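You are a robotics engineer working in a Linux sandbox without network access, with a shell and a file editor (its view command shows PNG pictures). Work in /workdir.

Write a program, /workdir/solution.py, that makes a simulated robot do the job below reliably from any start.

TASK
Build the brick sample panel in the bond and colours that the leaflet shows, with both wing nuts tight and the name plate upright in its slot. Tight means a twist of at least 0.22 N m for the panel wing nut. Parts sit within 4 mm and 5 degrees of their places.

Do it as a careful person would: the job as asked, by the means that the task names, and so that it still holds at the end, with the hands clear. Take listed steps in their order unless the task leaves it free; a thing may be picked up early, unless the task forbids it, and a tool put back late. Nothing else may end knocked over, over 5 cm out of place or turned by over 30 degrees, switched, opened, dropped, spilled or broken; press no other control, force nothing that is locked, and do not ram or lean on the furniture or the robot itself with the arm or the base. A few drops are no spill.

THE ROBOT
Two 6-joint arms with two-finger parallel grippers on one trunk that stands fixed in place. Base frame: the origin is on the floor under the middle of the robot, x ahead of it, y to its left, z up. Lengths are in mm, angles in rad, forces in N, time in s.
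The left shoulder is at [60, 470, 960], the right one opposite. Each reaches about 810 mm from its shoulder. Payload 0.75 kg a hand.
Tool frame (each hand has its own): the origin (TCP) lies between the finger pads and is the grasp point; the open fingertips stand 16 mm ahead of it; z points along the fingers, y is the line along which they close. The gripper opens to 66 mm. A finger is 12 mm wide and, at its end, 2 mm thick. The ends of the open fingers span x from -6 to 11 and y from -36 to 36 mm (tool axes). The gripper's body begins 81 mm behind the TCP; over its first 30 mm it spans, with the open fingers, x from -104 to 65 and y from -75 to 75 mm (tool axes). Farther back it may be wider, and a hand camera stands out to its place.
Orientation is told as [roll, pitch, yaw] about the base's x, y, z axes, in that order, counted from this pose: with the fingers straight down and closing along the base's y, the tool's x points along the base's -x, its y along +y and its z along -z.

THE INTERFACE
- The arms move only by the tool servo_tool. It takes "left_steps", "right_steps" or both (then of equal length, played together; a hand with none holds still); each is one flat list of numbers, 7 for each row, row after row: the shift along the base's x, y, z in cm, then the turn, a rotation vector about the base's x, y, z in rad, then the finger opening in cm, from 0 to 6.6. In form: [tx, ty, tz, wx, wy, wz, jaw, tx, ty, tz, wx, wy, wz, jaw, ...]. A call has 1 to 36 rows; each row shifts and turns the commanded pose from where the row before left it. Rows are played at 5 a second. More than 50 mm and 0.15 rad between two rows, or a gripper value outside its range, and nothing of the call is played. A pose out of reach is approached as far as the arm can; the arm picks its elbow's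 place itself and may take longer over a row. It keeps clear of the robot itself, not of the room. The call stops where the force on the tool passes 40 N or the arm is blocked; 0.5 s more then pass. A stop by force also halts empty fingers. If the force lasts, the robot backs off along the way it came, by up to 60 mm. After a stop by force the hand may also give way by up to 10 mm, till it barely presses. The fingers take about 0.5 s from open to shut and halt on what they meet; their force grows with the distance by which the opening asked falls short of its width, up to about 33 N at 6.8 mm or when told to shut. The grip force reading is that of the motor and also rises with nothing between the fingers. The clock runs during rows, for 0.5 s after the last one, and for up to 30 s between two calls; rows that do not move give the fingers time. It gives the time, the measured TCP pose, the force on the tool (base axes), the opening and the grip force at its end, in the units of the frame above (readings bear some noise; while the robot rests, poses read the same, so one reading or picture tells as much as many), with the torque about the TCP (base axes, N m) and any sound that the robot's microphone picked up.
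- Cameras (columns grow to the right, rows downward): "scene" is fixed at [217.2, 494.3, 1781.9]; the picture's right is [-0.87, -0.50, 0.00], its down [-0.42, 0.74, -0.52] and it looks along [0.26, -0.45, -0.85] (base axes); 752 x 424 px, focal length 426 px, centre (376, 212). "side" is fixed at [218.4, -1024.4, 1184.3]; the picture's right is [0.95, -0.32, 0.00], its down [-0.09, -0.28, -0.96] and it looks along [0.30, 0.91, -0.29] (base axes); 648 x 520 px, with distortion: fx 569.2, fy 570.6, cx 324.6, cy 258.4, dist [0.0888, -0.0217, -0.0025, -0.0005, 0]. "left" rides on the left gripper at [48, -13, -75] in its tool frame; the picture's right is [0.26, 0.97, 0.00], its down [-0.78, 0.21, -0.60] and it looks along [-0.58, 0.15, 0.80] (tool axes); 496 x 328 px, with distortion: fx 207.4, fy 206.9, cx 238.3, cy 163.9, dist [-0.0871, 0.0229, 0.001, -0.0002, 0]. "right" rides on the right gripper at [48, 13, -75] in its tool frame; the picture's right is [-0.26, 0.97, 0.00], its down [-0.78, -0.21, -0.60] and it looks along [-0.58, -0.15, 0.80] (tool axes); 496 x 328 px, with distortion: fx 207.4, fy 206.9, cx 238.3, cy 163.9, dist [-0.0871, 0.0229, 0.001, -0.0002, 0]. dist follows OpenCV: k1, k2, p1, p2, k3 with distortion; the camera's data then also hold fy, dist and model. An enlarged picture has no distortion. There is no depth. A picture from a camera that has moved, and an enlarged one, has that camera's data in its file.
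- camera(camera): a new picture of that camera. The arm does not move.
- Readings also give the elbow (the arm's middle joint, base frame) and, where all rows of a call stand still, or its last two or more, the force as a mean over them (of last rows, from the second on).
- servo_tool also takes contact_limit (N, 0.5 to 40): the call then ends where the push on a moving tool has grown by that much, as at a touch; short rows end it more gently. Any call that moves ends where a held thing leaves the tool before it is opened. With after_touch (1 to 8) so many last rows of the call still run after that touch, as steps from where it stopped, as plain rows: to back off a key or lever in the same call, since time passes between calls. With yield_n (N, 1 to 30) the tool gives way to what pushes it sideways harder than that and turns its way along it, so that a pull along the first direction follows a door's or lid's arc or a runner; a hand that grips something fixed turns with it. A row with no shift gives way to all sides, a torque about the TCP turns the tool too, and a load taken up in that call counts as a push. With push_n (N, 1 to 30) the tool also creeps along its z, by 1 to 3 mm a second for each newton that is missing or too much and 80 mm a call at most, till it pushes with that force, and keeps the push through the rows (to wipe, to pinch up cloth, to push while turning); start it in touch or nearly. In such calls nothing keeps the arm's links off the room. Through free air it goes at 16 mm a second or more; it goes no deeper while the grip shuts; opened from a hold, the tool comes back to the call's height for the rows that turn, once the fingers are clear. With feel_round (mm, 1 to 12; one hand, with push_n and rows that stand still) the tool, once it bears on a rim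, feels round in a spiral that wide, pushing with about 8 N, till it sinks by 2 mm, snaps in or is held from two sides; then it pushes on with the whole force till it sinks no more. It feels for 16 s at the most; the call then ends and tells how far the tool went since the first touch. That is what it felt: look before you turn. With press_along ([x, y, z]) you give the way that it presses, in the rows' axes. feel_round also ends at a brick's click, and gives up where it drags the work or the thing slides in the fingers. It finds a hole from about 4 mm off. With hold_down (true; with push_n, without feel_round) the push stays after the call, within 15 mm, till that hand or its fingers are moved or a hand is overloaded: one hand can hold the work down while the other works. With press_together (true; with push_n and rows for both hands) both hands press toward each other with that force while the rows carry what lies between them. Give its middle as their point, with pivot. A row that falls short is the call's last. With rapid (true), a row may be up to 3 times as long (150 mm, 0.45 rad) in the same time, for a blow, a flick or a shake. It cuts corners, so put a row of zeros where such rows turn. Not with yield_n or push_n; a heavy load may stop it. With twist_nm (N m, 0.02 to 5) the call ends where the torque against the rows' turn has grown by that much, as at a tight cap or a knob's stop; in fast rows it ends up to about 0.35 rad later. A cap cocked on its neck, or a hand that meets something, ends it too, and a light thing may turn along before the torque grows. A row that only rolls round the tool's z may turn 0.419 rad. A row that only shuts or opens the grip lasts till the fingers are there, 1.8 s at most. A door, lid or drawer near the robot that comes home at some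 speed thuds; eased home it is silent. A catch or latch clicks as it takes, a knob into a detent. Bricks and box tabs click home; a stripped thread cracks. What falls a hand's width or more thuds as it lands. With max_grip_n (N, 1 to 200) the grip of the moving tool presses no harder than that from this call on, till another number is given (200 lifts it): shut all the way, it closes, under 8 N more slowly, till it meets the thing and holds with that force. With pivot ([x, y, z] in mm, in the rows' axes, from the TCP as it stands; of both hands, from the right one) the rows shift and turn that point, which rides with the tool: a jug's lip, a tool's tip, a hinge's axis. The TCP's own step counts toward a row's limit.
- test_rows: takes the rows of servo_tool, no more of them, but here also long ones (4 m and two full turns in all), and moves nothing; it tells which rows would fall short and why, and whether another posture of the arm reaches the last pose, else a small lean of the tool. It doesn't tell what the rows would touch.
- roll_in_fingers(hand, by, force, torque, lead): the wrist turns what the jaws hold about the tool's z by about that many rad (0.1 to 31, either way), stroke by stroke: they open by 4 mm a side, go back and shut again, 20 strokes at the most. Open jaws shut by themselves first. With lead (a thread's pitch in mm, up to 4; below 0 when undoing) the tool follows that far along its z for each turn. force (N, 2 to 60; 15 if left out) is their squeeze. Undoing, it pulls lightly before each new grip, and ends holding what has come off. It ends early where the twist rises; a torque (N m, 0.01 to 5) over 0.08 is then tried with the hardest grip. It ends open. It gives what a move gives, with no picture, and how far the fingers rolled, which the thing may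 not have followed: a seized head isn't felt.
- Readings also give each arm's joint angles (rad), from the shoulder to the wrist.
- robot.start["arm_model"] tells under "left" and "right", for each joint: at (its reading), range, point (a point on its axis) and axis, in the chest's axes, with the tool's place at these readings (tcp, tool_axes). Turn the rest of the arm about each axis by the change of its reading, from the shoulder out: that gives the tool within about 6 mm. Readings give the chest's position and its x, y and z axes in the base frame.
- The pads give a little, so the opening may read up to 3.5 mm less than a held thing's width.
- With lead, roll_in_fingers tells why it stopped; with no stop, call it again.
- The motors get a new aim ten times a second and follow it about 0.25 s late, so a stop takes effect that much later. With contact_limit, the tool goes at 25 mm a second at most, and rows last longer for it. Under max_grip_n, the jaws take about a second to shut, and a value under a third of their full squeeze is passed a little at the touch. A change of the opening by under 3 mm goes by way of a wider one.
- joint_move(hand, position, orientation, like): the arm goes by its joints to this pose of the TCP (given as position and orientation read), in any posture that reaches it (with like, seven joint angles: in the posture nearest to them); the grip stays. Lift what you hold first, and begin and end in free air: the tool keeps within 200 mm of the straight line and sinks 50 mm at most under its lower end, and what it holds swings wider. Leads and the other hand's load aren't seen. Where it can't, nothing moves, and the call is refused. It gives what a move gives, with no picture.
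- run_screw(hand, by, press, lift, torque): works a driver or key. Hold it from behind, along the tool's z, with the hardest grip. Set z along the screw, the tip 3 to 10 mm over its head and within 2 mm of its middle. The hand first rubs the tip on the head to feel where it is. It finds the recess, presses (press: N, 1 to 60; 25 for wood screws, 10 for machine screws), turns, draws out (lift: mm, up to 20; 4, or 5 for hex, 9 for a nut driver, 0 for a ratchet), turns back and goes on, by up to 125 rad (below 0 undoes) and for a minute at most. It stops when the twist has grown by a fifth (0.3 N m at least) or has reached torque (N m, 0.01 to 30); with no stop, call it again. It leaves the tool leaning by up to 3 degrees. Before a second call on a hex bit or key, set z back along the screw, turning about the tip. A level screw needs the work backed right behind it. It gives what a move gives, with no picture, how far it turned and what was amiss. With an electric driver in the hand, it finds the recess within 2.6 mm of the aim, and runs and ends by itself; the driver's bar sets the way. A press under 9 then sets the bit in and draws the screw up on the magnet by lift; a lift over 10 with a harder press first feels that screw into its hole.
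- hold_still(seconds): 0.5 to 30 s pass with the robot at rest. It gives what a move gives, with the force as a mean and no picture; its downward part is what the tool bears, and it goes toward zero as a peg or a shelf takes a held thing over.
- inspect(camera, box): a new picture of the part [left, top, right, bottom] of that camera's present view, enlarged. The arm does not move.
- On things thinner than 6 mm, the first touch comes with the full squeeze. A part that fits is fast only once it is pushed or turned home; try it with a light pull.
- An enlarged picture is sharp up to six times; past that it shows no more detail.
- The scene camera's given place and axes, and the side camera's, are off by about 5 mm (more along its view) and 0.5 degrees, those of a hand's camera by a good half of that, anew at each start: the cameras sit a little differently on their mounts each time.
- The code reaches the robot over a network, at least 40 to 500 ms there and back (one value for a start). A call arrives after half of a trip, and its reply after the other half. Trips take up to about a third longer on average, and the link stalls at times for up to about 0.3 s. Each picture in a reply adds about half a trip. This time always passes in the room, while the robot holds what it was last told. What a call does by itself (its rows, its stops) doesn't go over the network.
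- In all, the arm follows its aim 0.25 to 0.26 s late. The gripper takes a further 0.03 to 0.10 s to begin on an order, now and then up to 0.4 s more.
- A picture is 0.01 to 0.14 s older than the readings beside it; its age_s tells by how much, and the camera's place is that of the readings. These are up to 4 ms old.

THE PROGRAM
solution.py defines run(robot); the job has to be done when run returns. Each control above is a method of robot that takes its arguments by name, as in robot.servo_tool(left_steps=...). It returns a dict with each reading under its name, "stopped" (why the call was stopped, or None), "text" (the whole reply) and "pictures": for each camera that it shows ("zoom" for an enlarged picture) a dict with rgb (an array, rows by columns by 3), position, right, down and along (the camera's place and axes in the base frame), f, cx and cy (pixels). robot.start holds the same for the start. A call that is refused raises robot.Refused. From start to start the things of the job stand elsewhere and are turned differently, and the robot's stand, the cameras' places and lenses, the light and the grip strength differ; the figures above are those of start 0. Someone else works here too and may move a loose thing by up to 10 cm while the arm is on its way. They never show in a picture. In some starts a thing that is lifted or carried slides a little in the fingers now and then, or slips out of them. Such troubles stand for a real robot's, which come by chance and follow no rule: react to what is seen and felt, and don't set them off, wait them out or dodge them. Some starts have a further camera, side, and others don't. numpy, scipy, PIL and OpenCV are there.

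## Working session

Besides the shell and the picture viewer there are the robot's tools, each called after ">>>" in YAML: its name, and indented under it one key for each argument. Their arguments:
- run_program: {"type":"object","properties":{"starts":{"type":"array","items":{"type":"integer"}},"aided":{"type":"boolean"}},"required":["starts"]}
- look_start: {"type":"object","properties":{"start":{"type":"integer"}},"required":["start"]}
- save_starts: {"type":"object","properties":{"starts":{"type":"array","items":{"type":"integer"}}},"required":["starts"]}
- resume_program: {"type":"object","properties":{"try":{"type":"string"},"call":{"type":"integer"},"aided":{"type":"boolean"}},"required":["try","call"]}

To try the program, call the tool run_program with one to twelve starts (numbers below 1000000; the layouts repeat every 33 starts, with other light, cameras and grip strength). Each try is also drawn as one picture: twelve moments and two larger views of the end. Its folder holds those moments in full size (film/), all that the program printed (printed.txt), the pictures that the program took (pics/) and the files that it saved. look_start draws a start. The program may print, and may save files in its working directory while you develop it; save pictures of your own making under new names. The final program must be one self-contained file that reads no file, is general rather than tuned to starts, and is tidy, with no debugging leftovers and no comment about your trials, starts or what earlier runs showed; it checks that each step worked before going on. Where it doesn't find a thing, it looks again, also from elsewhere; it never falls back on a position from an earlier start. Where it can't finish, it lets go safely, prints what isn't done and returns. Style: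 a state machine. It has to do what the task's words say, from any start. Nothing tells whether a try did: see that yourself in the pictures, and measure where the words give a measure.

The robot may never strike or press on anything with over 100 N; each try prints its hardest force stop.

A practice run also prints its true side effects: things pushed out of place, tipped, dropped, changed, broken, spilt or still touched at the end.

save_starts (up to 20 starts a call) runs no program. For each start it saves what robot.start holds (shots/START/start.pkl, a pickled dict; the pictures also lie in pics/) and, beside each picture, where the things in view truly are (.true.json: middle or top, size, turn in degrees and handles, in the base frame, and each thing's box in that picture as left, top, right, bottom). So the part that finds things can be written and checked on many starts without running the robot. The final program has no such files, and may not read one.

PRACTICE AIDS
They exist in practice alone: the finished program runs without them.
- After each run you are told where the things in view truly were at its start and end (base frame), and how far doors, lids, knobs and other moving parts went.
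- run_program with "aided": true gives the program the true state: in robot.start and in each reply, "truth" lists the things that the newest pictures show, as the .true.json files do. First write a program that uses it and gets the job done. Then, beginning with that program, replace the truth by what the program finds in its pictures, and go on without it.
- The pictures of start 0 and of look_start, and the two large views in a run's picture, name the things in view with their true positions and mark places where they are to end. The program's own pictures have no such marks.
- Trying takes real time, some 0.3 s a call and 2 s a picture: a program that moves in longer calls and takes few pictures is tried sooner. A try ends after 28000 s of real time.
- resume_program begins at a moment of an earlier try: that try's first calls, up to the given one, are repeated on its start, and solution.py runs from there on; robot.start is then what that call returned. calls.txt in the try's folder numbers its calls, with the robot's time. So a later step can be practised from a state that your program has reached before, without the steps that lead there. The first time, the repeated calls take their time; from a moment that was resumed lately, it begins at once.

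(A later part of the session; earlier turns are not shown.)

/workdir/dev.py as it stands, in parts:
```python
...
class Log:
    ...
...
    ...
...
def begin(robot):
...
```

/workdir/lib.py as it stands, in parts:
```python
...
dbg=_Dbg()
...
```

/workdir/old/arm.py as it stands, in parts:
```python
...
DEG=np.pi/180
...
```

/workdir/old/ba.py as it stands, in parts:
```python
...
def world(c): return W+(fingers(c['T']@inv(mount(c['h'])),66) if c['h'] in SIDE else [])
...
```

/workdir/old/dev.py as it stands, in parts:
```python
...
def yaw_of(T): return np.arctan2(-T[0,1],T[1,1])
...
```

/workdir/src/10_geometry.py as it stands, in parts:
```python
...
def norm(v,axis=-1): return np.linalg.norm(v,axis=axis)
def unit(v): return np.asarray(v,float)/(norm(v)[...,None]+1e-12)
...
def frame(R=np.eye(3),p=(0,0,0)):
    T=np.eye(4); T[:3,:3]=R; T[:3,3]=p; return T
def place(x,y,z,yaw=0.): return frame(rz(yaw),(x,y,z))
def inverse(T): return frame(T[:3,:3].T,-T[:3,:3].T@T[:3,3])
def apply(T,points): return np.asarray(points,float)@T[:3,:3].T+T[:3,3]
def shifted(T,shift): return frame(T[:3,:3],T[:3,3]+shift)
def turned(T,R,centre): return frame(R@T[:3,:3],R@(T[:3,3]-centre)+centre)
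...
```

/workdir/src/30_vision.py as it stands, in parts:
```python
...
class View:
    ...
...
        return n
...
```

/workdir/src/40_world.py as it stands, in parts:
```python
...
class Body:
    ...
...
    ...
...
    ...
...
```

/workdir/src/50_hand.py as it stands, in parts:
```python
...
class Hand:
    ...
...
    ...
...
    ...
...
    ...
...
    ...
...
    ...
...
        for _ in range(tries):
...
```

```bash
    return Shape().box(low,high,'yellow',0.4,(0.5,1,1)).fill(low,high,5)
def nut_shape():
    shape=Shape().post(0,0,0,HUB_HEIGHT,HUB_RADIUS,'brass').rim(HUB_HEIGHT*EZ,HUB_RADIUS,1).rim(0*EZ,HUB_RADIUS,-1)
    shape.marking(circle(HUB_HEIGHT*EZ,4.4),'unknown','brass',0.7)
    outline=np.array([[0,7.8,4.6],[0,20,13.7],[0,20,20],[0,17,NUT_HEIGHT],[0,11,NUT_HEIGHT],[0,6.3,12]])
    for wing in (outline,outline@rz(np.pi)):
        shape.hull(np.vstack([wing+WING_THICK/2*EX,wing-WING_THICK/2*EX]),'brass')
        for start,end,k in ((a,b,k) for a,b in zip(wing,wing[1:]) for k in (-1,1)):
            outward=np.cross(end-start,EX)*np.sign(wing[0,1])
            shape.edge(start+k*WING_THICK/2*EX,end+k*WING_THICK/2*EX,k*EX,outward)
    return shape.fill([-8,-20,0],[8,20,NUT_HEIGHT],8)
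def finger_shape(k):
    """The finger on the tool's side k, with its pad at y = 0."""
    def section(z,x0,x1,thick): return [[x0,0,z],[x1,0,z],[x1,k*thick,z],[x0,k*thick,z]]
    tip,root=section(TIP_Z,TIP_X0,TIP_X1,TIP_THICK),section(-20,ROOT_X0,ROOT_X1,ROOT_THICK)
    middle,knuckle=section(-36,-12,20,27),section(-50,-14,22,48)
    shape=Shape().hull(tip+root,'black').hull(root+middle,'black').hull(middle+knuckle,'black').hull(knuckle+section(-75,-14,22,48),'black')
    faces=np.array([[-1,0,0.15],[0,-k,0],[1,0,0.15],[0,k,0.48]])
    for i in range(4): shape.edge(tip[i],root[i],faces[i],faces[(i+1)%4])
    shape.edge(tip[0],tip[1],faces[1],EZ,0,2).edge(tip[2],tip[3],faces[3],EZ,0,2)
    for z,radius in ((14,2),(9,3),(2,4.5),(-7,6.5),(-18,9),(-32,13)):
        shape.balls+=[[3.5+x*max(0,9-0.22*z-radius),k*radius,z,radius] for x in (-1,1)]
    return shape.fill([-12,min(0,k*46),-70],[20,max(0,k*46),-38],15)
def gripper_shape():
    shape=Shape()
    for low,high,radius in (([-24,-76,-102],[28,76,-74],13),([-104,-24,-140],[-45,24,-90],16),([-45,-32,-160],[28,32,-102],22),([-25,-30,-225],[25,30,-160],27)):
        shape.block(low,high,'black').fill(low,high,radius)
    return shape.fill([38,-22,-98],[70,22,-68],14)

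@functools.lru_cache(None)
def shape_of(kind):
    """The model of a kind of thing; a slip's kind is its size and colour, as in 'full red'."""
    size,_,colour=kind.partition(' ')
    if size in ('full','half'): return slip_shape(colour,FULL if size=='full' else HALF).done()
    makers={'rail':rail_shape,'base':base_shape,'surroundings':surroundings_shape,'plate':plate_shape,'nut':nut_shape,'gripper':gripper_shape,
        'holder':lambda:add_pocket(Shape(),0,0,HOLDER_TOP,'wood',0.7),'finger -':lambda:finger_shape(-1),'finger +':lambda:finger_shape(1),
        'limb':lambda:Shape().block([-32,-32,-20],[32,32,320],'black')}
    return makers[kind]().done()
E
cat > src/30_vision.py <<'E'
# Matching the models' edges to a picture
class View:
    """A picture with its lens. Normal coordinates are x / z and y / z in the camera's frame."""
    def __init__(self,picture):
        self.rgb=picture['rgb'].astype(np.float32); self.size=np.array(self.rgb.shape[1::-1])
        self.f=np.array([picture['f'],picture.get('fy',picture['f'])],float)
        self.centre=np.array([picture['cx'],picture['cy']],float)-0.5
        self.distortion=picture.get('dist')
        self.told=frame(axes(picture['along'],np.array(picture['down'])),picture['position'])
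        self.low,self.high=(self.normal(np.array([[u,self.centre[1]],[self.centre[0],v]])).diagonal() for u,v in ((0,0),self.size))
    def pixel(self,n):
        if self.distortion is not None:
            k1,k2,p1,p2,k3=self.distortion[:5]; x,y=n[...,0],n[...,1]; r=x*x+y*y; gain=1+r*(k1+r*(k2+r*k3))
            n=np.stack([x*gain+2*p1*x*y+p2*(r+2*x*x),y*gain+p1*(r+2*y*y)+2*p2*x*y],-1)
        return n*self.f+self.centre
    def normal(self,pixels):
        n=(pixels-self.centre)/self.f
        for _ in range(0 if self.distortion is None else 12): n=n+(pixels-self.pixel(n))/self.f
        return n
    def project(self,eye,points):
        X=(np.asarray(points,float)-eye[:3,3])@eye[:3,:3]
        return self.pixel(np.clip(X[...,:2]/np.maximum(X[...,2:],1e-3),-2,2))
    def rays(self,eye,pixels):
        n=self.normal(np.asarray(pixels,float)); return np.concatenate([n,np.ones(n.shape[:-1]+(1,))],-1)@eye[:3,:3].T
    def inside(self,pixels,margin=0): return ((pixels>=margin)&(pixels<=self.size-1-margin)).all(-1)
    def sample(self,pixels):
        count=pixels.size//2; grid=np.zeros((-(-max(count,1)//1024)*1024,2),np.float32); grid[:count]=pixels.reshape(-1,2)
        colours=cv2.remap(self.rgb,grid.reshape(-1,1024,2),None,cv2.INTER_LINEAR,borderMode=cv2.BORDER_REPLICATE)
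        return colours.reshape(-1,3)[:count].reshape(pixels.shape[:-1]+(3,))

def cast(scene,origin,rays):
    """For each ray into a scene of (shape, pose) pairs: the depth, the paint and the number of what it hits first."""
    depth=np.full(len(rays),np.inf,np.float32); paint=np.full(len(rays),PAINT['unknown']); owner=np.full(len(rays),-1)
    rays=rays.astype(np.float32)
    for number,(shape,T) in enumerate(scene):
        start=((origin-T[:3,3])@T[:3,:3]).astype(np.float32); local=rays@T[:3,:3].astype(np.float32); local[local==0]=1e-9
        t0,t1=(shape.low-start)/local,(shape.high-start)/local
        near_by=np.nonzero(np.maximum(np.minimum(t0,t1).max(1),0)<np.maximum(t0,t1).min(1))[0]
        if not len(near_by): continue
        planes=shape.planes.reshape(-1,4); slope=local[near_by]@planes[:,:3].T; slope[slope==0]=1e-9
        t=(-(planes[:,:3]@start+planes[:,3])/slope).reshape(len(near_by),-1,MOST_PLANES); slope=slope.reshape(t.shape)
        enter,leave=np.where(slope<0,t,-np.inf).max(2),np.where(slope>0,t,np.inf).min(2)
        enter[(enter>leave)|(enter<0)]=np.inf; first=enter.min(1); nearer=first<depth[near_by]; hit=near_by[nearer]
        depth[hit],paint[hit],owner[hit]=first[nearer],shape.paints[enter.argmin(1)[nearer]],number
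    return depth,paint,owner

def edges_in_view(view,eye,scene,wanted):
    """The wanted things' edges that face the camera, cut to the picture: their table rows and their ends in the camera's frame."""
    table=[]
    for number in wanted:
        shape,T=scene[number]; E,R=shape.edges,T[:3,:3].T
        table.append(np.column_stack([apply(T,E[:,:3]),apply(T,E[:,3:6]),E[:,6:9]@R,E[:,9:12]@R,E[:,12:],np.full(len(E),number),np.arange(len(E))]))
    table=np.vstack(table); A,B,face1,face2,radius=table[:,:3],table[:,3:6],table[:,6:9],table[:,9:12],table[:,12]
    to_eye=eye[:3,3]-A; across=unit(np.cross(B-A,to_eye)); ridge=unit(face1+face2)
    front1,front2,bar=(face1*to_eye).sum(1)>radius,(face2*to_eye).sum(1)>radius,(face1==face2).all(1)
    outline=across*np.where(bar,1,np.sign((across*ridge).sum(1)))[:,None]
    bulge=np.where((front1&front2&~bar)[:,None],ridge,outline)*radius[:,None]
    A,B=(A+bulge-eye[:3,3])@eye[:3,:3],(B+bulge-eye[:3,3])@eye[:3,:3]
    first,last=np.zeros(len(table)),np.ones(len(table))
    for wall in ([0,0,1,-15],[1,0,-view.low[0],0],[-1,0,view.high[0],0],[0,1,-view.low[1],0],[0,-1,view.high[1],0]):
        a,b=A@wall[:3]+wall[3],B@wall[:3]+wall[3]; t=a/np.where(a==b,1e-9,a-b)
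        first=np.where(a<0,np.maximum(first,np.where(b<0,2,t)),first); last=np.where(b<0,np.minimum(last,t),last)
    keep=(front1|front2|bar)&(last>first)&(table[:,13]>0)
    return table[keep],(A+(B-A)*first[:,None])[keep],(A+(B-A)*last[:,None])[keep]

class Pieces:
    """Short visible pieces of the wanted things' edges, with the paints that the models have on their two sides."""
    def __init__(self,view,eye,scene,wanted,length=12):
        table,A,B=edges_in_view(view,eye,scene,wanted)
        a,b=A[:,:2]/A[:,2:],B[:,:2]/B[:,2:]; size=norm(b-a)*view.f[0]
        count=np.where(size>1.5,np.maximum(1,np.round(size/length)),0).astype(int); e=np.repeat(np.arange(len(table)),count)
        along=(np.arange(len(e))-np.repeat(np.cumsum(count)-count,count)+0.5)/count[e]
        middle=a[e]+(b-a)[e]*along[:,None]; half=(b-a)[e]/count[e,None]*0.4; z=1/((1-along)/A[e,2]+along/B[e,2])
        across=unit(np.column_stack([-half[:,1],half[:,0]])); aside=2*across/view.f[0]
        probes=np.stack([middle-half,middle+half,middle-aside,middle+aside]).reshape(-1,2)
        depth,paint,owner=(found.reshape(4,-1) for found in cast(scene,eye[:3,3],np.column_stack([probes,np.ones(len(probes))])@eye[:3,:3].T))
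        slack=2+np.abs(z*z*(1/B[e,2]-1/A[e,2]))/count[e]*0.5+0.01*z; foreign=owner[2:]!=table[e,16]
        sides=np.where(table[e,14:15]>=0,table[e,14:16],paint[2:].T).astype(int)
        keep=(depth[:2]>z-slack).all(0)&view.inside(view.pixel(middle),3)&~(sides==PAINT['black']).all(1)
        keep&=~(foreign&((paint[2:]==PAINT['black'])|(depth[2:]<0.9*z-slack-12))).any(0)
        self.view,self.eye,self.middle,self.half,self.across,self.sides=view,eye,middle[keep],half[keep],across[keep],sides[keep]
        self.depth,self.owner,self.edge=z[keep],table[e,16][keep].astype(int),table[e,17][keep].astype(int)
        self.weight=(table[e,13]*np.minimum(1,size[e]/count[e]/length)**0.5)[keep]
        self.points=apply(eye,np.column_stack([self.middle,np.ones(len(self.depth))])*self.depth[:,None])
    def __len__(self): return len(self.depth)
    def response(self,centre=np.zeros(3)):
        """By how many pixels each piece moves across itself for a small shift and turn about centre."""
        push=np.column_stack([self.across,-(self.across*self.middle).sum(1)])*self.view.f[0]/self.depth[:,None]@self.eye[:3,:3].T
        return np.hstack([push,np.cross(self.points-centre,push)])
    def steps(self,reach,count):
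        """The best fitting steps in colour across each piece: their offsets in pixels and their merits."""
        view=self.view; offsets=np.arange(-reach-4,reach+5)
        across=offsets[:,None,None]*self.across[:,None,None]/view.f[0]
        pixels=view.pixel(self.middle[:,None,None]+across+np.linspace(-1,1,5)[:,None]*self.half[:,None,None])
        profile=view.sample(pixels).mean(2); slope=gaussian_filter1d(profile,0.9,axis=1,order=1); level=gaussian_filter1d(profile,4,axis=1)+15
        light=(slope*unit(level)).sum(-1); strength=np.sqrt(light**2+9*norm(slope-light[...,None]*unit(level))**2)/norm(level)
        shades=tints(np.log(profile+10)); seen=shades[:,6:-2]-shades[:,2:-6]
        expected=tints(LOG_COLOURS[self.sides[:,1]]-LOG_COLOURS[self.sides[:,0]])
        unknown=(self.sides==PAINT['unknown']).any(1)&(self.sides!=PAINT['black']).all(1)
        sure=np.where(unknown,0,np.clip(norm(expected)/0.25-0.3,0,1))[:,None]
        fit=sure*np.clip(1.1*(unit(seen)*unit(expected)[:,None]).sum(-1)+0.2,0.03,1)+(1-sure)*0.6
        a,b,c=strength[:,3:-5],strength[:,4:-4],strength[:,5:-3]
        peak=(b>a)&(b>=c)&view.inside(pixels[:,4:-4,2],1)
        merit=peak*fit*b*b/(b*b+0.03**2)*(0.7+0.3*np.minimum(b/0.15,1))
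        at=offsets[4:-4]+np.clip(0.5*(a-c)/np.minimum(a-2*b+c,-1e-9),-0.5,0.5); best=np.argsort(-merit,axis=1)[:,:count]
        return np.take_along_axis(at,best,1),np.take_along_axis(merit,best,1)

def tints(log_colour):
    """A log colour as its brightness, which counts less, and two tints."""
    return np.stack([0.45*log_colour.mean(-1),log_colour[...,0]-log_colour[...,1],log_colour[...,1]-log_colour[...,2]],-1)
def matches(at,merit,moved=0.,width=0.9):
    """How well each piece lies on a step after it has moved."""
    return (merit*np.exp(-0.5*((at-np.asarray(moved)[...,None])/width)**2)).max(-1)
def fit(J,at,merit,weight,prior,widths,starts=1):
    """The x, unit normal about prior, that moves the pieces by J x onto steps, and its information matrix."""
    size=J.shape[1]; X=np.zeros((1,size))
    if starts>1:
        random=np.random.default_rng(0)
        X=np.vstack([X,prior+random.standard_normal((60*starts,size))*random.uniform(0.3,1.3,(60*starts,1))])
        reach=int(np.abs(at).max())+3; some=random.random(len(J))<250/len(J)
        table=matches(at[some],merit[some],np.arange(-reach,reach+1.)[:,None],widths[0]); table=(table-table.mean(0))*weight[some]
        score=table[np.clip(np.rint(X@J[some].T).astype(int)+reach,0,2*reach),np.arange(some.sum())].sum(1)
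        X=X[np.r_[0,np.argsort(-score)[:starts-1]]]
    for width in widths:
        miss=at-(X@J.T)[:,:,None]; share=merit*np.exp(-0.5*(miss/width)**2); total=share.sum(2)
        gain=weight/(total+0.12)/(width**2+0.3)/3
        information=(J.T*(total*gain)[:,None])@J+np.eye(size)
        X=X+np.linalg.solve(information,(((share*miss).sum(2)*gain)@J+prior-X)[...,None])[...,0]
    best=np.argmax(matches(at,merit,X@J.T,max(widths[-1],0.9))@weight-0.5*norm(X-prior)**2)
    return X[best],information[best]
E
cat > src/40_world.py <<'E'
# What is known about the room
class Trouble(Exception):
    """A step did not work out."""

class Body:
    """A thing or a camera at an uncertain pose in its parent's frame, or in the base frame if it has no parent."""
    def __init__(self,world,kind,offset,doubt=None,parent=None):
        self.world,self.kind,self.offset,self.parent=world,kind,offset,parent
        self.slot=None if doubt is None else world.reserve(doubt); self.match=None
    @property
    def shape(self): return shape_of(self.kind)
    @property
    def local(self):
        if self.slot is None: return self.offset
        error=self.world.mean[self.slot]; return self.offset@frame(rotation(error[3:]),error[:3])
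    @property
    def pose(self): return self.local if self.parent is None else self.parent.pose@self.local
    def jacobian(self):
        J=np.zeros((6,len(self.world.mean))) if self.parent is None else self.parent.jacobian()
        if self.slot is not None: J[:,self.slot]=adjoint(self.pose)
        return J
    def put(self,pose,doubt,parent=None):
        """Takes the thing to be at this pose in the base frame, and to ride with parent from now on."""
        self.parent,self.offset=parent,pose if parent is None else inverse(parent.pose)@pose
        self.world.forget(self.slot,0,doubt)
    def loosen(self,doubt): self.world.forget(self.slot,1,doubt)

def doubt_of(shift,turn):
    """Standard deviations along and about a body's own axes, given in mm and degrees."""
    return np.r_[np.broadcast_to(shift,3),np.broadcast_to(turn,3)*DEG]
def lying(shift,turn): return doubt_of((shift,shift,0.15),(0.1,0.03,turn))

class World:
    """The robot's last readings and a Kalman filter over the errors of the arms, the cameras and the things."""
    def __init__(self,robot):
        self.robot,self.readings=robot,robot.start
        self.mean,self.cov,self.things=np.zeros(0),np.zeros((0,0)),[]
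        self.lenses={name:View(picture) for name,picture in robot.start['pictures'].items()}
        self.hands={name:Hand(self,name) for name in SIDE}
        self.cameras={name:self.hands[name].camera if name in SIDE else Body(self,'camera',lens.told,doubt_of((5,5,8),0.5)) for name,lens in self.lenses.items()}
    def call(self,control,**arguments):
        reply=getattr(self.robot,control)(**arguments)
        if 'left_position' in reply: self.readings=reply
        dbg.called(self,control,arguments,reply)
        return reply
    def reserve(self,doubt):
        slot=slice(len(self.mean),len(self.mean)+len(doubt))
        self.mean,self.cov=np.pad(self.mean,(0,len(doubt))),np.pad(self.cov,(0,len(doubt)))
        self.forget(slot,0,doubt)
        return slot
    def forget(self,slot,keep,doubt):
        self.mean[slot]*=keep; self.cov[slot]*=keep; self.cov[:,slot]*=keep; self.cov[slot,slot]+=np.diag(np.square(doubt))
    def add(self,kind,pose,doubt,parent=None):
        self.things.append(Body(self,kind,pose,doubt,parent)); return self.things[-1]
    def bodies(self): return self.things+[part for hand in self.hands.values() for part in hand.parts()]
    def scene(self): return [(body.shape,body.pose) for body in self.bodies()]
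    def picture(self,name,at=None,span=None):
        """A camera's picture; given a point and a span in mm, it is enlarged to about that much around the point."""
        lens,eye=self.lenses[name],self.cameras[name].pose
        zoom=1 if at is None else min(6,lens.size[1]*norm(at-eye[:3,3])/lens.f[1]/span)
        if zoom<1.2: return View(self.call('camera',camera=name)['pictures'][name])
        half=lens.size/zoom/2; middle=np.clip(lens.project(eye,at),half,lens.size-half)
        return View(self.call('inspect',camera=name,box=[int(v) for v in np.r_[middle-half,middle+half]])['pictures']['zoom'])
    def look(self,name,at=None,span=None):
        view=self.picture(name,at,span); self.learn(name,view); return view
    def learn(self,name,view,only=None):
        """Corrects the filter by a picture and notes in each thing's match how well it lies on the picture's edges."""
        camera,bodies=self.cameras[name],self.bodies()
        for hand in self.hands.values(): hand.drift()
        for thing in self.things:
            if thing.slot is not None: thing.loosen(doubt_of(0.05,0.01))
        wanted=[i for i,body in enumerate(bodies) if (body in only if only else not body.kind.startswith('finger') or body.parent.free())]
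        start,root=self.mean.copy(),np.linalg.cholesky(self.cov+1e-13*np.eye(len(self.mean))); x=np.zeros(len(start))
        quality,information=0.,None
        for widths in (None,[2,1.5,1.2,1,0.8],[1.2,0.9,0.7,0.7]):
            pieces=Pieces(view,camera.pose,self.scene(),wanted)
            if len(pieces)<6: break
            response,J,eye=pieces.response(),np.zeros((len(pieces),len(x))),camera.jacobian()
            for i in set(pieces.owner): J[pieces.owner==i]=response[pieces.owner==i]@((bodies[i].jacobian()-eye)@root)
            if widths is None:
                spread=np.percentile(norm(J),90); at,merit=pieces.steps(int(np.clip(2.5*spread+3,6,50)),8)
                main=np.linalg.svd(J,full_matrices=False)[2][:18]
                step=fit(J@main.T,at,merit,pieces.weight,np.zeros(len(main)),[2.5,2.5,2,2,1.6,1.3,1],20 if spread>2.5 else 4)[0]@main
            else:
                at,merit=pieces.steps(6,3); step,information=fit(J,at,merit,pieces.weight,-x,widths)
            x=x+step; self.mean=start+root@x; match=matches(at,merit,J@step); quality=np.average(match,weights=pieces.weight)
        for thing in self.things: thing.match=None
        if information is None or quality<0.25: self.mean=start
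        else:
            self.cov=root@np.linalg.solve(information,root.T); self.cov=(self.cov+self.cov.T)/2
            for i in set(pieces.owner):
                own=pieces.owner==i
                if own.sum()>=6: bodies[i].match=np.average(match[own],weights=pieces.weight[own])
        dbg.learnt(self,name,view,start,quality,len(pieces),norm(x))
        return quality
    def obstacles(self,hand,ignore=()):
        """The planes of all solids that a hand must keep clear of."""
        planes=[]
        for thing in self.things:
            if thing.parent is not hand and thing not in ignore: planes.append(thing.shape.planes@inverse(thing.pose))
        return np.vstack(planes).astype(np.float32)
E
cat > src/50_hand.py <<'E'
# An arm with its gripper
ARM_DOUBT=DEG*np.r_[1.1,0.7,0.9,2.5,1.6,3.5,0.03,0.08,0.3,0.4,0.4,0.25,0.25,0.25]
POSTURE_DOUBT=DEG*np.array([0.07,0.09,0.11,0.2,0.2,0.25])
OPEN=66.

class Hand:
    """Moves are given as true tool poses; the joints' errors and their friction are allowed for here."""
    def __init__(self,world,name):
        self.world,self.name,self.side=world,name,SIDE[name]
        self.stand=Body(world,'stand',np.eye(4),doubt_of(1,0.08)); self.stand.offset=frame(p=shoulder(self.side))
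        self.slot=world.reserve(np.r_[ARM_DOUBT,POSTURE_DOUBT])
        self.camera=Body(world,'camera',camera_mount(self.side),doubt_of(2.7,0.28),self)
        self.fingers=[Body(world,'finger '+sign,np.eye(4),None,self) for sign in '-+']; self.body=Body(world,'gripper',np.eye(4),None,self)
        self.load,self.jaw,self.aim,self.seen_at=0.,OPEN,self.q,self.q
        self.lag=np.zeros((6,2)); self.lag_cov=np.tile(np.diag([0.004**2,0.2**2]),(6,1,1)); self.known=None
    def reading(self,key): return self.world.readings[self.name+'_'+key]
    @property
    def q(self): return np.delete(np.array(self.reading('joint angles'),float),2)
    @property
    def gap(self): return self.reading('finger_gap')
    @property
    def held(self): return next((thing for thing in self.world.things if thing.parent is self),None)
    def free(self): return self.held is None and abs(self.gap-self.jaw)<1
    def error_terms(self,q):
        """The joints' errors are offsets, give under load, play and a part that changes with the posture."""
        torque=gravity(self.side,q,self.load)
        return np.hstack([np.eye(6),np.diag(torque-[0,7.5,3.8,0,0,0])[:,1:],np.diag(np.tanh(torque/0.05))[:,3:],np.eye(6)])
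    def pose_at(self,q):
        return self.stand.pose@shifted(chain(self.side,q+self.error_terms(q)@self.world.mean[self.slot])[0],-shoulder(self.side))
    @property
    def pose(self):
        key=(self.world.readings['time'],self.load,self.world.mean[self.stand.slot.start:self.slot.stop].tobytes())
        if self.known is None or self.known[0]!=key: self.known=key,self.pose_at(self.q)
        return self.known[1]
    def jacobian(self):
        terms=self.error_terms(self.q); _,directions,points=chain(self.side,self.q+terms@self.world.mean[self.slot])
        J=self.stand.jacobian(); J[:,self.slot]=np.hstack([np.cross(points,directions),directions]).T@terms
        return J
    def drift(self):
        """Lets the part of the errors that changes with the posture fade after a move."""
        moved=np.abs(self.q-self.seen_at).max(); keep=np.exp(-moved/0.3); self.seen_at=self.q
        self.world.forget(slice(self.slot.stop-6,self.slot.stop),keep,np.sqrt(POSTURE_DOUBT**2*(1-keep**2)+(0.04*DEG)**2*(moved>0)))
    def parts(self):
        for finger,k in zip(self.fingers,(-1,1)): finger.offset=frame(p=k*self.gap/2*EY)
        points=chain(self.side,self.q)[2]
        limbs=[Body(self.world,'limb',frame(axes(b-a,np.cross(b-a,EZ)+1e-6*EY),a)) for a,b in (points[1:3],points[2:4])]
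        return self.fingers+[self.body]+limbs
    def joints_for(self,T):
        """The joint readings at which the tool is truly at T, or None if it cannot get there."""
        nominal=shifted(inverse(self.stand.pose)@T,shoulder(self.side)); exact=joint_angles(self.side,nominal)
        if np.isnan(exact).any(): return None
        q=exact-self.error_terms(exact)@self.world.mean[self.slot]; q=exact-self.error_terms(q)@self.world.mean[self.slot]
        return q if (q>JOINT_LOW).all() and (q<JOINT_HIGH).all() else None
    def balls(self,qs,gap=None):
        """Balls (x, y, z, radius) that fill the arm, the gripper and what it holds, for each posture."""
        gap=self.jaw if gap is None else gap
        if self.held is not None: gap=self.gap
        own=[self.body.shape.balls]+[finger.shape.balls+[0,k*gap/2,0,0] for finger,k in zip(self.fingers,(-1,1))]
        if self.held is not None: own.append(np.column_stack([apply(self.held.local,self.held.shape.balls[:,:3]),self.held.shape.balls[:,3]]))
        own=np.vstack(own); errors=self.error_terms(qs[len(qs)//2])@self.world.mean[self.slot]; result=[]
        for q in qs:
            T,_,points=chain(self.side,q+errors)
            limbs=np.vstack([np.linspace(points[1],points[2],5)[2:],np.linspace(points[2],points[3],9)[1:]])
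            result.append(np.vstack([np.column_stack([apply(T,own[:,:3]),own[:,3]]),np.column_stack([limbs,np.full(len(limbs),35)])]))
        return np.array(result,np.float32)
    def clearance(self,qs,gap=None,ignore=(),alone=False):
        """The room that is left around the arm at each posture; unless alone, the other arm counts too."""
        planes,balls=self.world.obstacles(self,ignore),self.balls(qs,gap); room=[]
        other=self.other.balls([self.other.q])[0]
        for own in balls:
            outside=(np.einsum('bi,hpi->phb',own[:,:3],planes[:,:,:3],optimize=True)+planes[:,:,3].T[:,:,None]).max(0)
            room.append((outside-own[:,3]).min())
            if not alone: room[-1]=min(room[-1],(cdist(own[:,:3],other[:,:3])-own[:,3:]-other[:,3]).min())
        return np.array(room)
    @property
    def other(self): return self.world.hands['right' if self.side>0 else 'left']
    def friction(self,q):
        """How far each joint's aim must lead it: a part that holds the weight and a part for the direction."""
        torque=gravity(self.side,q,self.load)
        return self.lag[:,0]-SAG*gravity(self.side,q,self.load)+SAG*gravity(self.side,q,0),(STICKING+STICKING_PER_NM*np.abs(torque))*(1+self.lag[:,1])
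    def aims(self,qs):
        """The aims that take the joints through these readings against their friction, and the joints' last directions."""
        aims,last,direction=[],self.q,None
        for q in qs:
            hold,stick=self.friction(q)
            if direction is None: direction=np.clip((self.aim-last-hold)/stick,-0.5,0.5)
            moving=np.abs(q-last)>0.0012; direction=np.where(moving,np.sign(q-last),direction)
            if not aims: aims.append(last+hold+0.8*direction*stick)
            last=np.where(moving,q,last); aims.append(last+hold+direction*stick)
        return aims,direction
    def rows(self,aims,jaws):
        rows,A=[],chain(self.side,self.aim)[0]
        for aim,jaw in zip(aims,jaws):
            B=chain(self.side,aim)[0]; d=difference(A,B); count=int(max(1,np.ceil(norm(d[:3])/49.5),np.ceil(norm(d[3:])/0.149))); A=B
            rows+=[[float(v) for v in np.r_[d[:3]/10/count,d[3:]/count,np.clip(jaw,0,OPEN)/10]]]*count
        return rows
    def send(self,aims,jaws,**options):
        """Plays aims; returns why the robot stopped or fell short, or None."""
        rows=self.rows(aims,jaws); self.aim,self.jaw=aims[-1],jaws[-1]
        for first in range(0,len(rows),36):
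            reply=self.world.call('servo_tool',**{self.name+'_steps':sum(rows[first:first+36],[])},**options)
            why=reply['stopped'] or next((key for key in reply if 'out of reach' in key),None)
            if why:
                self.aim=self.q; return why
        return None
    def play(self,qs,jaw=None,touch=False,**options):
        """Takes the joints through these readings; unless the tool is to touch something, the result teaches the friction."""
        start=self.q; aims,direction=self.aims(qs); jaws=np.broadcast_to(self.jaw if jaw is None else jaw,len(qs))
        why=self.send(aims,np.r_[self.jaw if np.ndim(jaw) else jaws[0],jaws],**options)
        dbg.played(self,start,qs,direction,touch,why)
        if not why and not touch: self.learn_friction(start,direction)
        return why
    def learn_friction(self,start,direction):
        hold,stick=self.friction(self.q); miss=self.aim-self.q-hold-direction*stick
        self.lag_cov+=np.diag([1,0])*(0.0004+0.004*min(1,np.abs(self.q-start).max()))**2+np.diag([0,0.01**2])
        for j in np.nonzero(np.abs(direction)==1)[0]:
            if abs(self.q[j]-start[j])>0.001 or miss[j]*direction[j]>0:
                h=np.array([1,direction[j]*stick[j]/(1+self.lag[j,1])]); P=self.lag_cov[j]; gain=P@h/(h@P@h+0.002**2)
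                self.lag[j]+=gain*np.clip(miss[j],-0.012,0.012); self.lag_cov[j]=P-np.outer(gain,h@P)
    def path(self,poses,step=30,turn=0.12):
        """Joint readings along straight lines through these poses."""
        qs,A=[self.q],self.pose
        for B in poses:
            for T in between(A,B,step,turn):
                q=self.joints_for(T)
                if q is None or np.abs(q-qs[-1]).max()>1.5: raise Trouble(f'the {self.name} hand cannot reach a pose')
                qs+=list(np.linspace(qs[-1],q,int(np.abs(q-qs[-1]).max()/0.2)+2)[1:])
            A=B
        return qs[1:]
    def move(self,*poses,step=30,turn=0.12,**options): return self.play(self.path(poses,step,turn),**options)
    def sweep(self,corners,step):
        """Rows along straight lines in joint space, with a soft start and end."""
        legs=[max(np.abs(b-a).max()/0.17,*(norm(difference(*(chain(self.side,a+(b-a)*t)[0] for t in ts)).reshape(2,3))*2/[step,0.135] )) for a,b in zip(corners,corners[1:]) for ts in [(0.25,0.75)]]
        marks=np.r_[0,np.cumsum(legs)]; count=int(np.ceil(marks[-1]))+1
        t=np.cumsum(np.r_[0.5,np.ones(count-2),0.5] if count>1 else [1.]); t*=marks[-1]/t[-1]
        return list(np.column_stack([np.interp(t,marks,angles) for angles in np.array(corners).T]))
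    def route(self,goal,gap=None,step=45,ignore=()):
        """A clear way to these joint readings, direct or by poses that are raised and drawn back; None if there is none."""
        start=self.q; ends=[self.pose,self.pose_at(goal)]; room=self.clearance([start,goal],gap,ignore)
        random,ways=np.random.default_rng(1),[[]]
        for _ in range(150):
            rise=random.uniform(0,1)**2
            offsets=random.uniform([-0.8,-0.5,0.2],[0.1,0.5,1],(2,3))*(30+330*rise)
            vias=[self.joints_for(shifted(T,d)) for T,d in zip(ends,offsets) if random.random()<0.8]
            if vias and all(q is not None for q in vias): ways.append(vias)
        for qs in sorted((self.sweep([start,*vias,goal],step) for vias in ways),key=len):
            fine=[q for a,b in zip([start]+qs,qs) for q in np.linspace(a,b,4)[1:]]
            tips=np.array([chain(self.side,q)[0][:3,3] for q in [start]+fine])
            needed=np.minimum(np.minimum(room[0]+0.15*norm(tips[1:]-tips[0]),room[1]+0.15*norm(tips[1:]-tips[-1]))-2,25)
            if all((self.clearance(fine[k::3],gap,ignore)>=needed[k::3]).all() for k in (2,0,1)): return qs
        return None
    def travel(self,T,jaw=None,step=45,ignore=()):
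        goal=self.joints_for(T); qs=None if goal is None else self.route(goal,jaw,step,ignore)
        if qs is None: raise Trouble(f'the {self.name} hand finds no clear way')
        why=self.play(qs,jaw)
        if why: raise Trouble(why)
    def settle(self,target,points=((0,0,0),),tolerance=1.,tries=4):
        """Corrects the tool till these points of its frame lie within tolerance of where the target pose has them."""
        for _ in range(tries):
            if (np.abs(apply(self.pose,points)-apply(target,points))<=tolerance).all(): return True
            self.move(target)
        return (np.abs(apply(self.pose,points)-apply(target,points))<=tolerance).all()
    def grip(self,jaw,rows=1,**options): return self.send([self.aim]*rows,[jaw]*rows,**options)
    def rest(self):
        """Puts the aims where they press on nothing."""
        return self.send([self.q+self.friction(self.q)[0]],[self.jaw])
    def take_over(self):
        """Makes the robot's commanded pose known, by a joint move to where the tool is."""
        self.aim=self.q; T=chain(self.side,self.aim)[0]; angles=Rotation.from_matrix(T[:3,:3]@DOWN).as_euler('xyz')
        self.world.call('joint_move',hand=self.name,position=T[:3,3].tolist(),orientation=angles.tolist(),like=self.reading('joint angles'))
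SAG=np.array([0,0.002,0.004,0.02,0.02,0.02])
STICKING=np.array([0.0023,0.0015,0.0015,0.004,0.005,0.002])
STICKING_PER_NM=np.array([0,0.0019,0.0012,0,0,0])
E
sed -i 's/^from scipy.spatial import ConvexHull/from scipy.spatial import ConvexHull\nfrom scipy.spatial.distance import cdist/' src/00_head.py
cat > lib.py <<'E'
"""development loader: all parts of src in one namespace, with the logging hooks"""
import glob as _g
class _Quiet:
    def __getattr__(self,k): return lambda *a,**k: None
class _Dbg:
    to=_Quiet()
    def __getattr__(self,k): return getattr(self.to,k)
dbg=_Dbg()
for _f in sorted(_g.glob('/workdir/src/*.py')): exec(compile(open(_f).read(),_f,'exec'),globals())
E
cat > dev.py <<'E'
import lib,pickle,time,glob,json,os,traceback
from lib import *
np.set_printoptions(precision=2,suppress=True,linewidth=220)
def f1(a,n=1): return '['+' '.join(f'{v:.{n}f}' for v in np.ravel(a))+']'
class Log:
    def __init__(s,n=0,pics=True): s.f=open('log.txt','w'); s.n=n; s.k=0; s.rec=[]; s.truth=None; s.t=0; s.pics=pics; s.t0=time.time(); s.pic=None; s.w=None
    def say(s,*a): print(f'#{s.n} {s.t:.0f}s',*[f1(x) if isinstance(x,np.ndarray) else round(x,2) if isinstance(x,float) else x for x in a],file=s.f,flush=True)
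    def called(s,w,c,a,r):
        s.n+=1; s.t=r.get('time',s.t); s.w=w
        if r.get('truth'): s.truth=r['truth']
        for p in r.get('pictures',{}).values(): s.pic=p
        extra=[l for l in r['text'].split('\n') if not l.startswith(('time','left_','right_','chest','pictures','truth','left joints','right joints','taken','stops so')) and 'an f, cx' not in l]
        if extra: s.say('TEXT',str(extra)[:260])
    def keep(s,w,name,view,tag=''):
        d=dict(view=view.__dict__|{'rgb':view.rgb.astype(np.uint8)},cam=name,tag=tag,eye=w.cameras[name].pose,scene=[(b.kind,b.pose) for b in w.bodies()],truth=s.truth,
            r={a:b for a,b in w.readings.items() if a not in('pictures','text','arm_model','truth')},n=s.n,load={h:w.hands[h].load for h in SIDE})
        pickle.dump(d,open(f'shot{s.k:03d}.pkl','wb')); s.k+=1; return s.k-1
    def learnt(s,w,name,view,start,quality,n,size):
        k=s.keep(w,name,view); now=w.mean; B=[w.hands[h] for h in SIDE if h==name]+[t for t in w.things if t.parent in w.hands.values()]
        after=[b.pose for b in B]; w.mean=start; before=[b.pose for b in B]; w.mean=now
        s.say('look',k,name,f'q{quality:.2f} n{n} x{size:.1f}',*[f"{getattr(b,'kind','hand')}{f1(difference(a,c)[:3])}{f1(difference(a,c)[3:]/DEG)}"+(f' m{b.match:.2f}' if getattr(b,'match',None) is not None else '') for b,a,c in zip(B,before,after)])
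    def played(s,h,start,qs,direction,touch,why):
        s.rec.append(dict(h=h.name,start=start,goal=qs[-1],q=h.q,aim=h.aim,d=direction,touch=touch,why=why,load=h.load,n=len(qs),F=h.reading('force'),lag=h.lag.copy()))
    def snap(s,w,name,at=None,span=None,tag=''): s.say('snap',s.keep(w,name,w.picture(name,None if at is None else np.array(at,float),span),tag),name,tag)
    def state(s,h,tag=''): s.say(tag,h.name,h.pose[:3,3],'q',f1(h.q,2),'F',f1(h.reading('force')),'M',f1(h.reading('wrist_torque'),2),'gap',h.gap,h.reading('gripper_force'))
    def true(s,thing,tag=''):
        c=apply(thing.pose,(thing.shape.low+thing.shape.high)/2); name={'full':'brick slip','half':'half brick slip','rail':'joint rail','plate':'name plate','nut':'panel wing nut'}[thing.kind.split()[0]]
        t=min([t for t in s.truth or [] if t['name']==name],key=lambda t:norm(t['centre']-c),default=None)
        s.say(tag,thing.kind,'est',c,f'yaw {yaw_of(thing.pose)/DEG:.1f} tilt {tilt_of(thing.pose)/DEG:.1f}',*(('| true',f1(t['centre'],0),wrap(t['yaw']+90,180),t['tilt']) if t and norm(t['centre']-c)<120 else ()))
    def mark(s,obj,tag=''):
        w=getattr(obj,'world',obj); keep=w.robot,w.readings; w.robot=None; w.readings={a:b for a,b in w.readings.items() if a!='pictures'}
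        pickle.dump(obj,open(f'state{s.n:04d}.pkl','wb')); w.robot,w.readings=keep; s.say('MARK',tag,f'real {time.time()-s.t0:.0f}s')
    def close(s): pickle.dump(s.rec,open('rec.pkl','wb'))
def restore(robot,run,n):
    obj=pickle.load(open(glob.glob(f'/workdir/runs/{run}*/state{n:04d}.pkl')[0],'rb')); w=getattr(obj,'world',obj); w.robot=robot
    if 'left_position' in robot.start: w.readings=robot.start
    dbg.to.n=n; return obj
def session(robot,f):
    dbg.to=Log(); dbg.to.truth=robot.start.get('truth')
    try: f(robot)
    except Exception: dbg.say(traceback.format_exc()[-1500:])
    finally: dbg.close()
def populate(w,truth,doubt=1.0):
    pl=[t for t in truth if t['name']=='name plate'][0]['centre']; B=place(pl[0]-20,pl[1]-335,740)
    w.base=w.add('base',B,lying(0.3,0.03)); w.add('surroundings',np.eye(4),None,w.base); rank={}
    for t in sorted(truth,key=lambda t:t['centre'][0]):
        T=place(*t['centre'][:2],740,np.radians(t['yaw']+90)); left=t['centre'][1]>0; d=lying(0.4*doubt,0.35*doubt)
        if t['name']=='brick slip':
            k=rank[left]=rank.get(left,-1)+1; w.add('full '+(['buff','brown','brown'],['brown','red','brown'])[left][k],T,d)
        if t['name']=='half brick slip': w.add('half '+('red' if left else 'buff'),T,d)
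        if t['name']=='joint rail': w.add('rail',T,d)
        if t['name']=='name plate': w.add('holder',T,d); w.add('plate',shifted(T,5*EZ),d)
        if t['name']=='panel wing nut': w.add('nut',T,d)
def begin(robot):
    w=World(robot); populate(w,robot.start['truth'])
    for h in w.hands.values(): w.learn(h.name,w.lenses[h.name],h.fingers)
    for n in w.lenses: w.learn(n,w.lenses[n])
    for h in w.hands.values(): h.take_over()
    return w,w.hands['left'],w.hands['right']
def last(k=-1): return sorted(glob.glob('/workdir/runs/*'))[k]
def rundir(run): return last() if run=='-' else glob.glob(f'/workdir/runs/{run}*')[0]
def load(run,i):
    d=pickle.load(open(f'{rundir(run)}/shot{i:03d}.pkl','rb')); v=View.__new__(View); v.__dict__.update(d['view']); v.rgb=v.rgb.astype(np.float32); d['view']=v; return d
def draw(view,eye,scene,scale=1.5,edges=True,gain=1,black=False):
    im=cv2.resize(np.clip(view.rgb[:,:,::-1]*gain,0,255).astype(np.uint8),None,fx=scale,fy=scale,interpolation=cv2.INTER_CUBIC if scale>1 else cv2.INTER_AREA)
    if edges:
        p=Pieces(view,eye,scene,range(len(scene)))
        if len(p):
            for n,h,k in zip(p.middle,p.half,matches(*p.steps(4,3))):
                a,b=[tuple((((view.pixel(n+s*h*0.6)+0.5)*scale-0.5)*16).astype(int)) for s in (-1,1)]
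                cv2.line(im,a,b,(0,255,0) if k>0.25 else (255,0,255),1,cv2.LINE_AA,4)
    if black:
        px=np.mgrid[2:view.size[0]:6,2:view.size[1]:6].reshape(2,-1).T; k=cast(scene,eye[:3,3],view.rays(eye,px))[1]
        for kind,col in (('black',(0,128,255)),('paper',(255,128,0))):
            for q in px[k==PAINT[kind]]: cv2.circle(im,tuple((q*scale).astype(int)),1,col,-1)
    return im
class Fake:
    """offline robot that only has a start"""
    def __init__(s,n): s.start=pickle.load(open(f'/workdir/shots/{n}/start.pkl','rb')); s.truth=[]; seen=set(); [ (s.truth.append(t),seen.add(str(t['centre']))) for f in sorted(glob.glob(f'/workdir/shots/{n}/pics/*.true.json')) for t in json.load(open(f))['things'] if str(t['centre']) not in seen]
E
cat > show.py <<'E'
"""show.py run idx cols scale [flags: e edges, b black, g gain, f flip hand pictures] [out]"""
import sys
from dev import *
from mont import mont
a=sys.argv; fl=a[5] if len(a)>5 else ''
idx=range(len(glob.glob(rundir(a[1])+'/shot*.pkl'))) if a[2]=='all' else eval(a[2]); ims=[]
for i in idx:
    c=load(a[1],i); v=c['view']; im=draw(v,c['eye'],[(shape_of(k),T) for k,T in c['scene']],float(a[4])*(1 if c['cam'] in SIDE else 496/v.size[0]),'e' in fl,min(2.5,130/v.rgb.mean()) if 'g' in fl else 1,'b' in fl)
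    if c['cam'] in SIDE and c['eye'][2,1]>0.3: im=im[::-1,::-1].copy()
    cv2.putText(im,f"{i} {c['cam']} {c['tag']}",(3,14),0,0.5,(0,255,255),1); ims.append(im[:int(340*float(a[4]))] if 0 else im)
mont(ims,a[6] if len(a)>6 else 'v/a.png',int(a[3]))
E
cat > t1.py <<'E'
from dev import *
from mont import mont
ims=[]
for n in (0,2,5,10):
    r=Fake(n); w=World(r); populate(w,r.truth); t=time.time(); out=[]
    for h in w.hands.values(): out.append(w.learn(h.name,w.lenses[h.name],h.fingers))
    for c in w.lenses: out.append(w.learn(c,w.lenses[c]))
    print(n,np.array(out),time.time()-t,[f1(w.mean[h.camera.slot][:3]) for h in w.hands.values()])
    if n in(2,10): ims+=[draw(w.lenses[c],w.cameras[c].pose,w.scene(),1.3 if c in SIDE else 0.9,black=True) for c in ('left','right','scene')]
h=w.hands['left']; t=time.time(); qs=h.route(h.joints_for(frame(DOWN,[400,350,850]))); print(len(qs),time.time()-t,h.clearance(qs))
mont(ims,'v/a.png',3)
E
python3 t1.py
```

```text
0 [0.76 0.77 0.63 0.57 0.59 0.6 ] 2.417438507080078 ['[2.0 1.6 1.9]', '[-1.0 1.0 3.2]']
2 [0.84 0.72 0.61 0.55 0.59 0.55] 1.6961441040039062 ['[4.0 0.7 -2.7]', '[0.3 -5.7 -7.1]']
5 [0.71 0.74 0.62 0.59 0.61 0.53] 1.8419766426086426 ['[-1.0 3.0 4.3]', '[-1.5 -0.2 4.4]']
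10 [0.66 0.73 0.65 0.49 0.56 0.54] 1.7418653964996338 ['[-0.3 2.7 3.6]', '[-3.4 2.1 -1.3]']
10 0.5200662612915039 [123.5  142.28 169.16 142.9  121.18 115.51  94.36  70.32  47.62  36.82]
```

View /workdir/v/a.png

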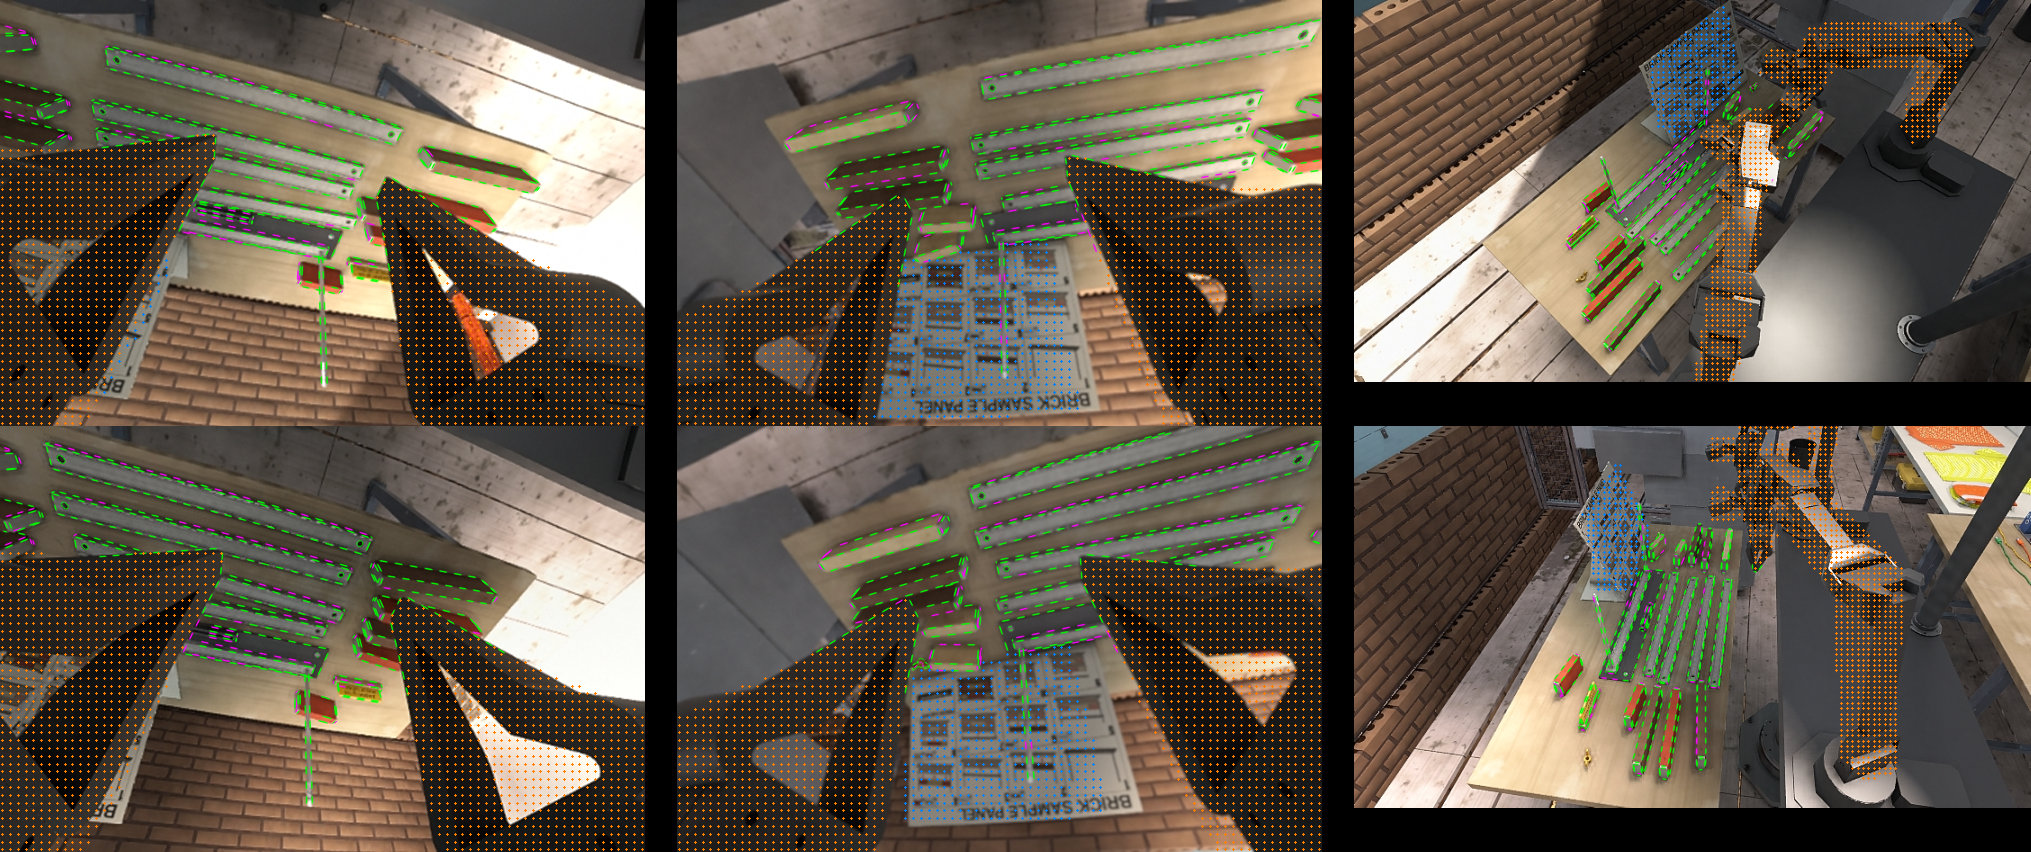

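```bash
cd /workdir && cat > src/60_moves.py <<'E'
# Poses and looks that the skills share
def pointing(azimuth,lean,roll=0.):
    """The tool's axes when it leans from straight down toward an azimuth; without roll it closes level, its camera below."""
    return rz(azimuth)@ry(-lean)@DOWN@rz(roll)
def tool_with(R,local,point):
    """The tool pose with axes R that has this point of the tool's frame at a point of the base frame."""
    return frame(R,point-R@np.array(local,float))
def back(T,distance): return T@frame(p=-distance*EZ)
FINGERTIP=np.array([(TIP_X0+TIP_X1)/2,0,TIP_Z])
def shows(hand,T,point):
    """How near the middle of the picture a point lies from tool pose T: 0 at the middle, 1 at the rim, more if hidden."""
    lens,eye=hand.world.lenses[hand.name],T@hand.camera.local
    around=point+np.vstack([np.zeros(3),12*np.eye(3),-12*np.eye(3)]); pixels=lens.project(eye,around)
    own=[(finger.shape,T@frame(p=k*hand.jaw/2*EY)) for finger,k in zip(hand.fingers,(-1,1))]
    others=[(body.shape,body.pose) for body in hand.world.things+hand.other.parts()]
    hidden=np.mean(cast(own+others,eye[:3,3],around-eye[:3,3])[0]<1-22/norm(point-eye[:3,3]))
    return np.abs((pixels-lens.centre)/lens.centre).max()+2*hidden
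def viewpoint(hand,point,wish,keep_off=()):
    """A clear tool pose with the camera near the place wish and with a free view of point."""
    random,options=np.random.default_rng(2),[]
    for _ in range(500):
        eye=wish+random.normal(0,random.uniform(5,60),3); sight=unit(point-eye)
        R=pointing(np.arctan2(sight[1],sight[0])+random.normal(0,0.5),np.arccos(-sight[2])+random.normal(-0.3,0.4),random.normal(0,0.5)+random.choice([0,0,1.57,-1.57]))
        T=tool_with(R,hand.camera.local[:3,3],eye)
        q=hand.joints_for(T) if (R@hand.camera.local[:3,2])@sight>0.75 else None
        if q is not None: options.append((norm(eye-wish)/40+0.5*np.abs(q-hand.q).max()+2*max(0,0.35-q[4]),len(options),T,q))
    for _,_,T,q in sorted(options):
        if shows(hand,T,point)<0.8 and hand.clearance([q])[0]>25:
            own=hand.balls([q])[0]
            if all((cdist(own[:,:3],balls[:,:3])-own[:,3:]-balls[:,3]).min()>30 for balls in keep_off): return T
    raise Trouble(f'the {hand.name} hand finds no place to look from')
E
cat > solution.py <<'E'
import sys; sys.path.insert(0,'/workdir')
from dev import *
def run(robot): session(robot,test)
def test(robot):
    w,L,R=begin(robot); B=w.base.pose[:3,3]
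    for h in (L,R):
        for jaw in (40,14): h.grip(jaw); w.look(h.name)
        h.grip(66)
    nut=[t for t in w.things if t.kind=='nut'][0]
    for a,b in ((R,L),(L,R)):
        for roll in (0,1.3*a.side):
            b.travel(frame(pointing(-b.side*1.0,0.3),[350,b.side*220,1050]))
            a.travel(frame(pointing(-a.side*1.0,0.6,roll),[450,0,900]),jaw=30); w.look(a.name); P=apply(a.pose,FINGERTIP)
            b.travel(viewpoint(b,P,P+[-30,b.side*150,70]),jaw=66); w.look(b.name); w.look(b.name,P,110)
    L.travel(frame(pointing(-1.0,0.3),[350,220,1050]))
    h=R; az=yaw_of(nut.pose)+np.pi/2
    def grasp():
        Rt=pointing(az,45*DEG); return tool_with(Rt,FINGERTIP,nut.pose[:3,3]+[3*np.cos(az),3*np.sin(az),6.0])
    h.travel(shifted(back(grasp(),25),25*EZ),jaw=40); w.look(h.name); w.look('scene',nut.pose[:3,3],250); dbg.true(nut)
    h.move(shifted(grasp(),8*EZ),step=15); w.look(h.name); dbg.say(h.settle(grasp()),h.pose[:3,3]-grasp()[:3,3]); w.look(h.name)
    h.grip(0); dbg.state(h,'gripped'); nut.put(nut.pose,doubt_of(1.5,4),h)
    h.move(shifted(h.pose,40*EZ),step=15); w.look(h.name); dbg.true(nut)
    top=apply(w.base.pose,[0,-ROD_Y,ROD_TOP])
    def on_rod(az,dz):
        T=place(*(top+dz*EZ))@inverse(nut.local); return turned(T,rz(az-np.arctan2(T[1,2],T[0,2])),top)
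    h.travel(on_rod(1.1,25)); w.look(h.name)
    L.travel(viewpoint(L,top,top+[-90,140,25])); w.look('left'); w.look('left',top,110)
    h.settle(on_rod(1.1,5)); w.look('left',top,110); w.look('right')
    dbg.say(h.settle(on_rod(1.1,4),tolerance=0.7),nut.pose[:3,3]-top); w.look('left',top,110); dbg.true(nut)
    dbg.mark(w)
E
```

```text
(no output)
```

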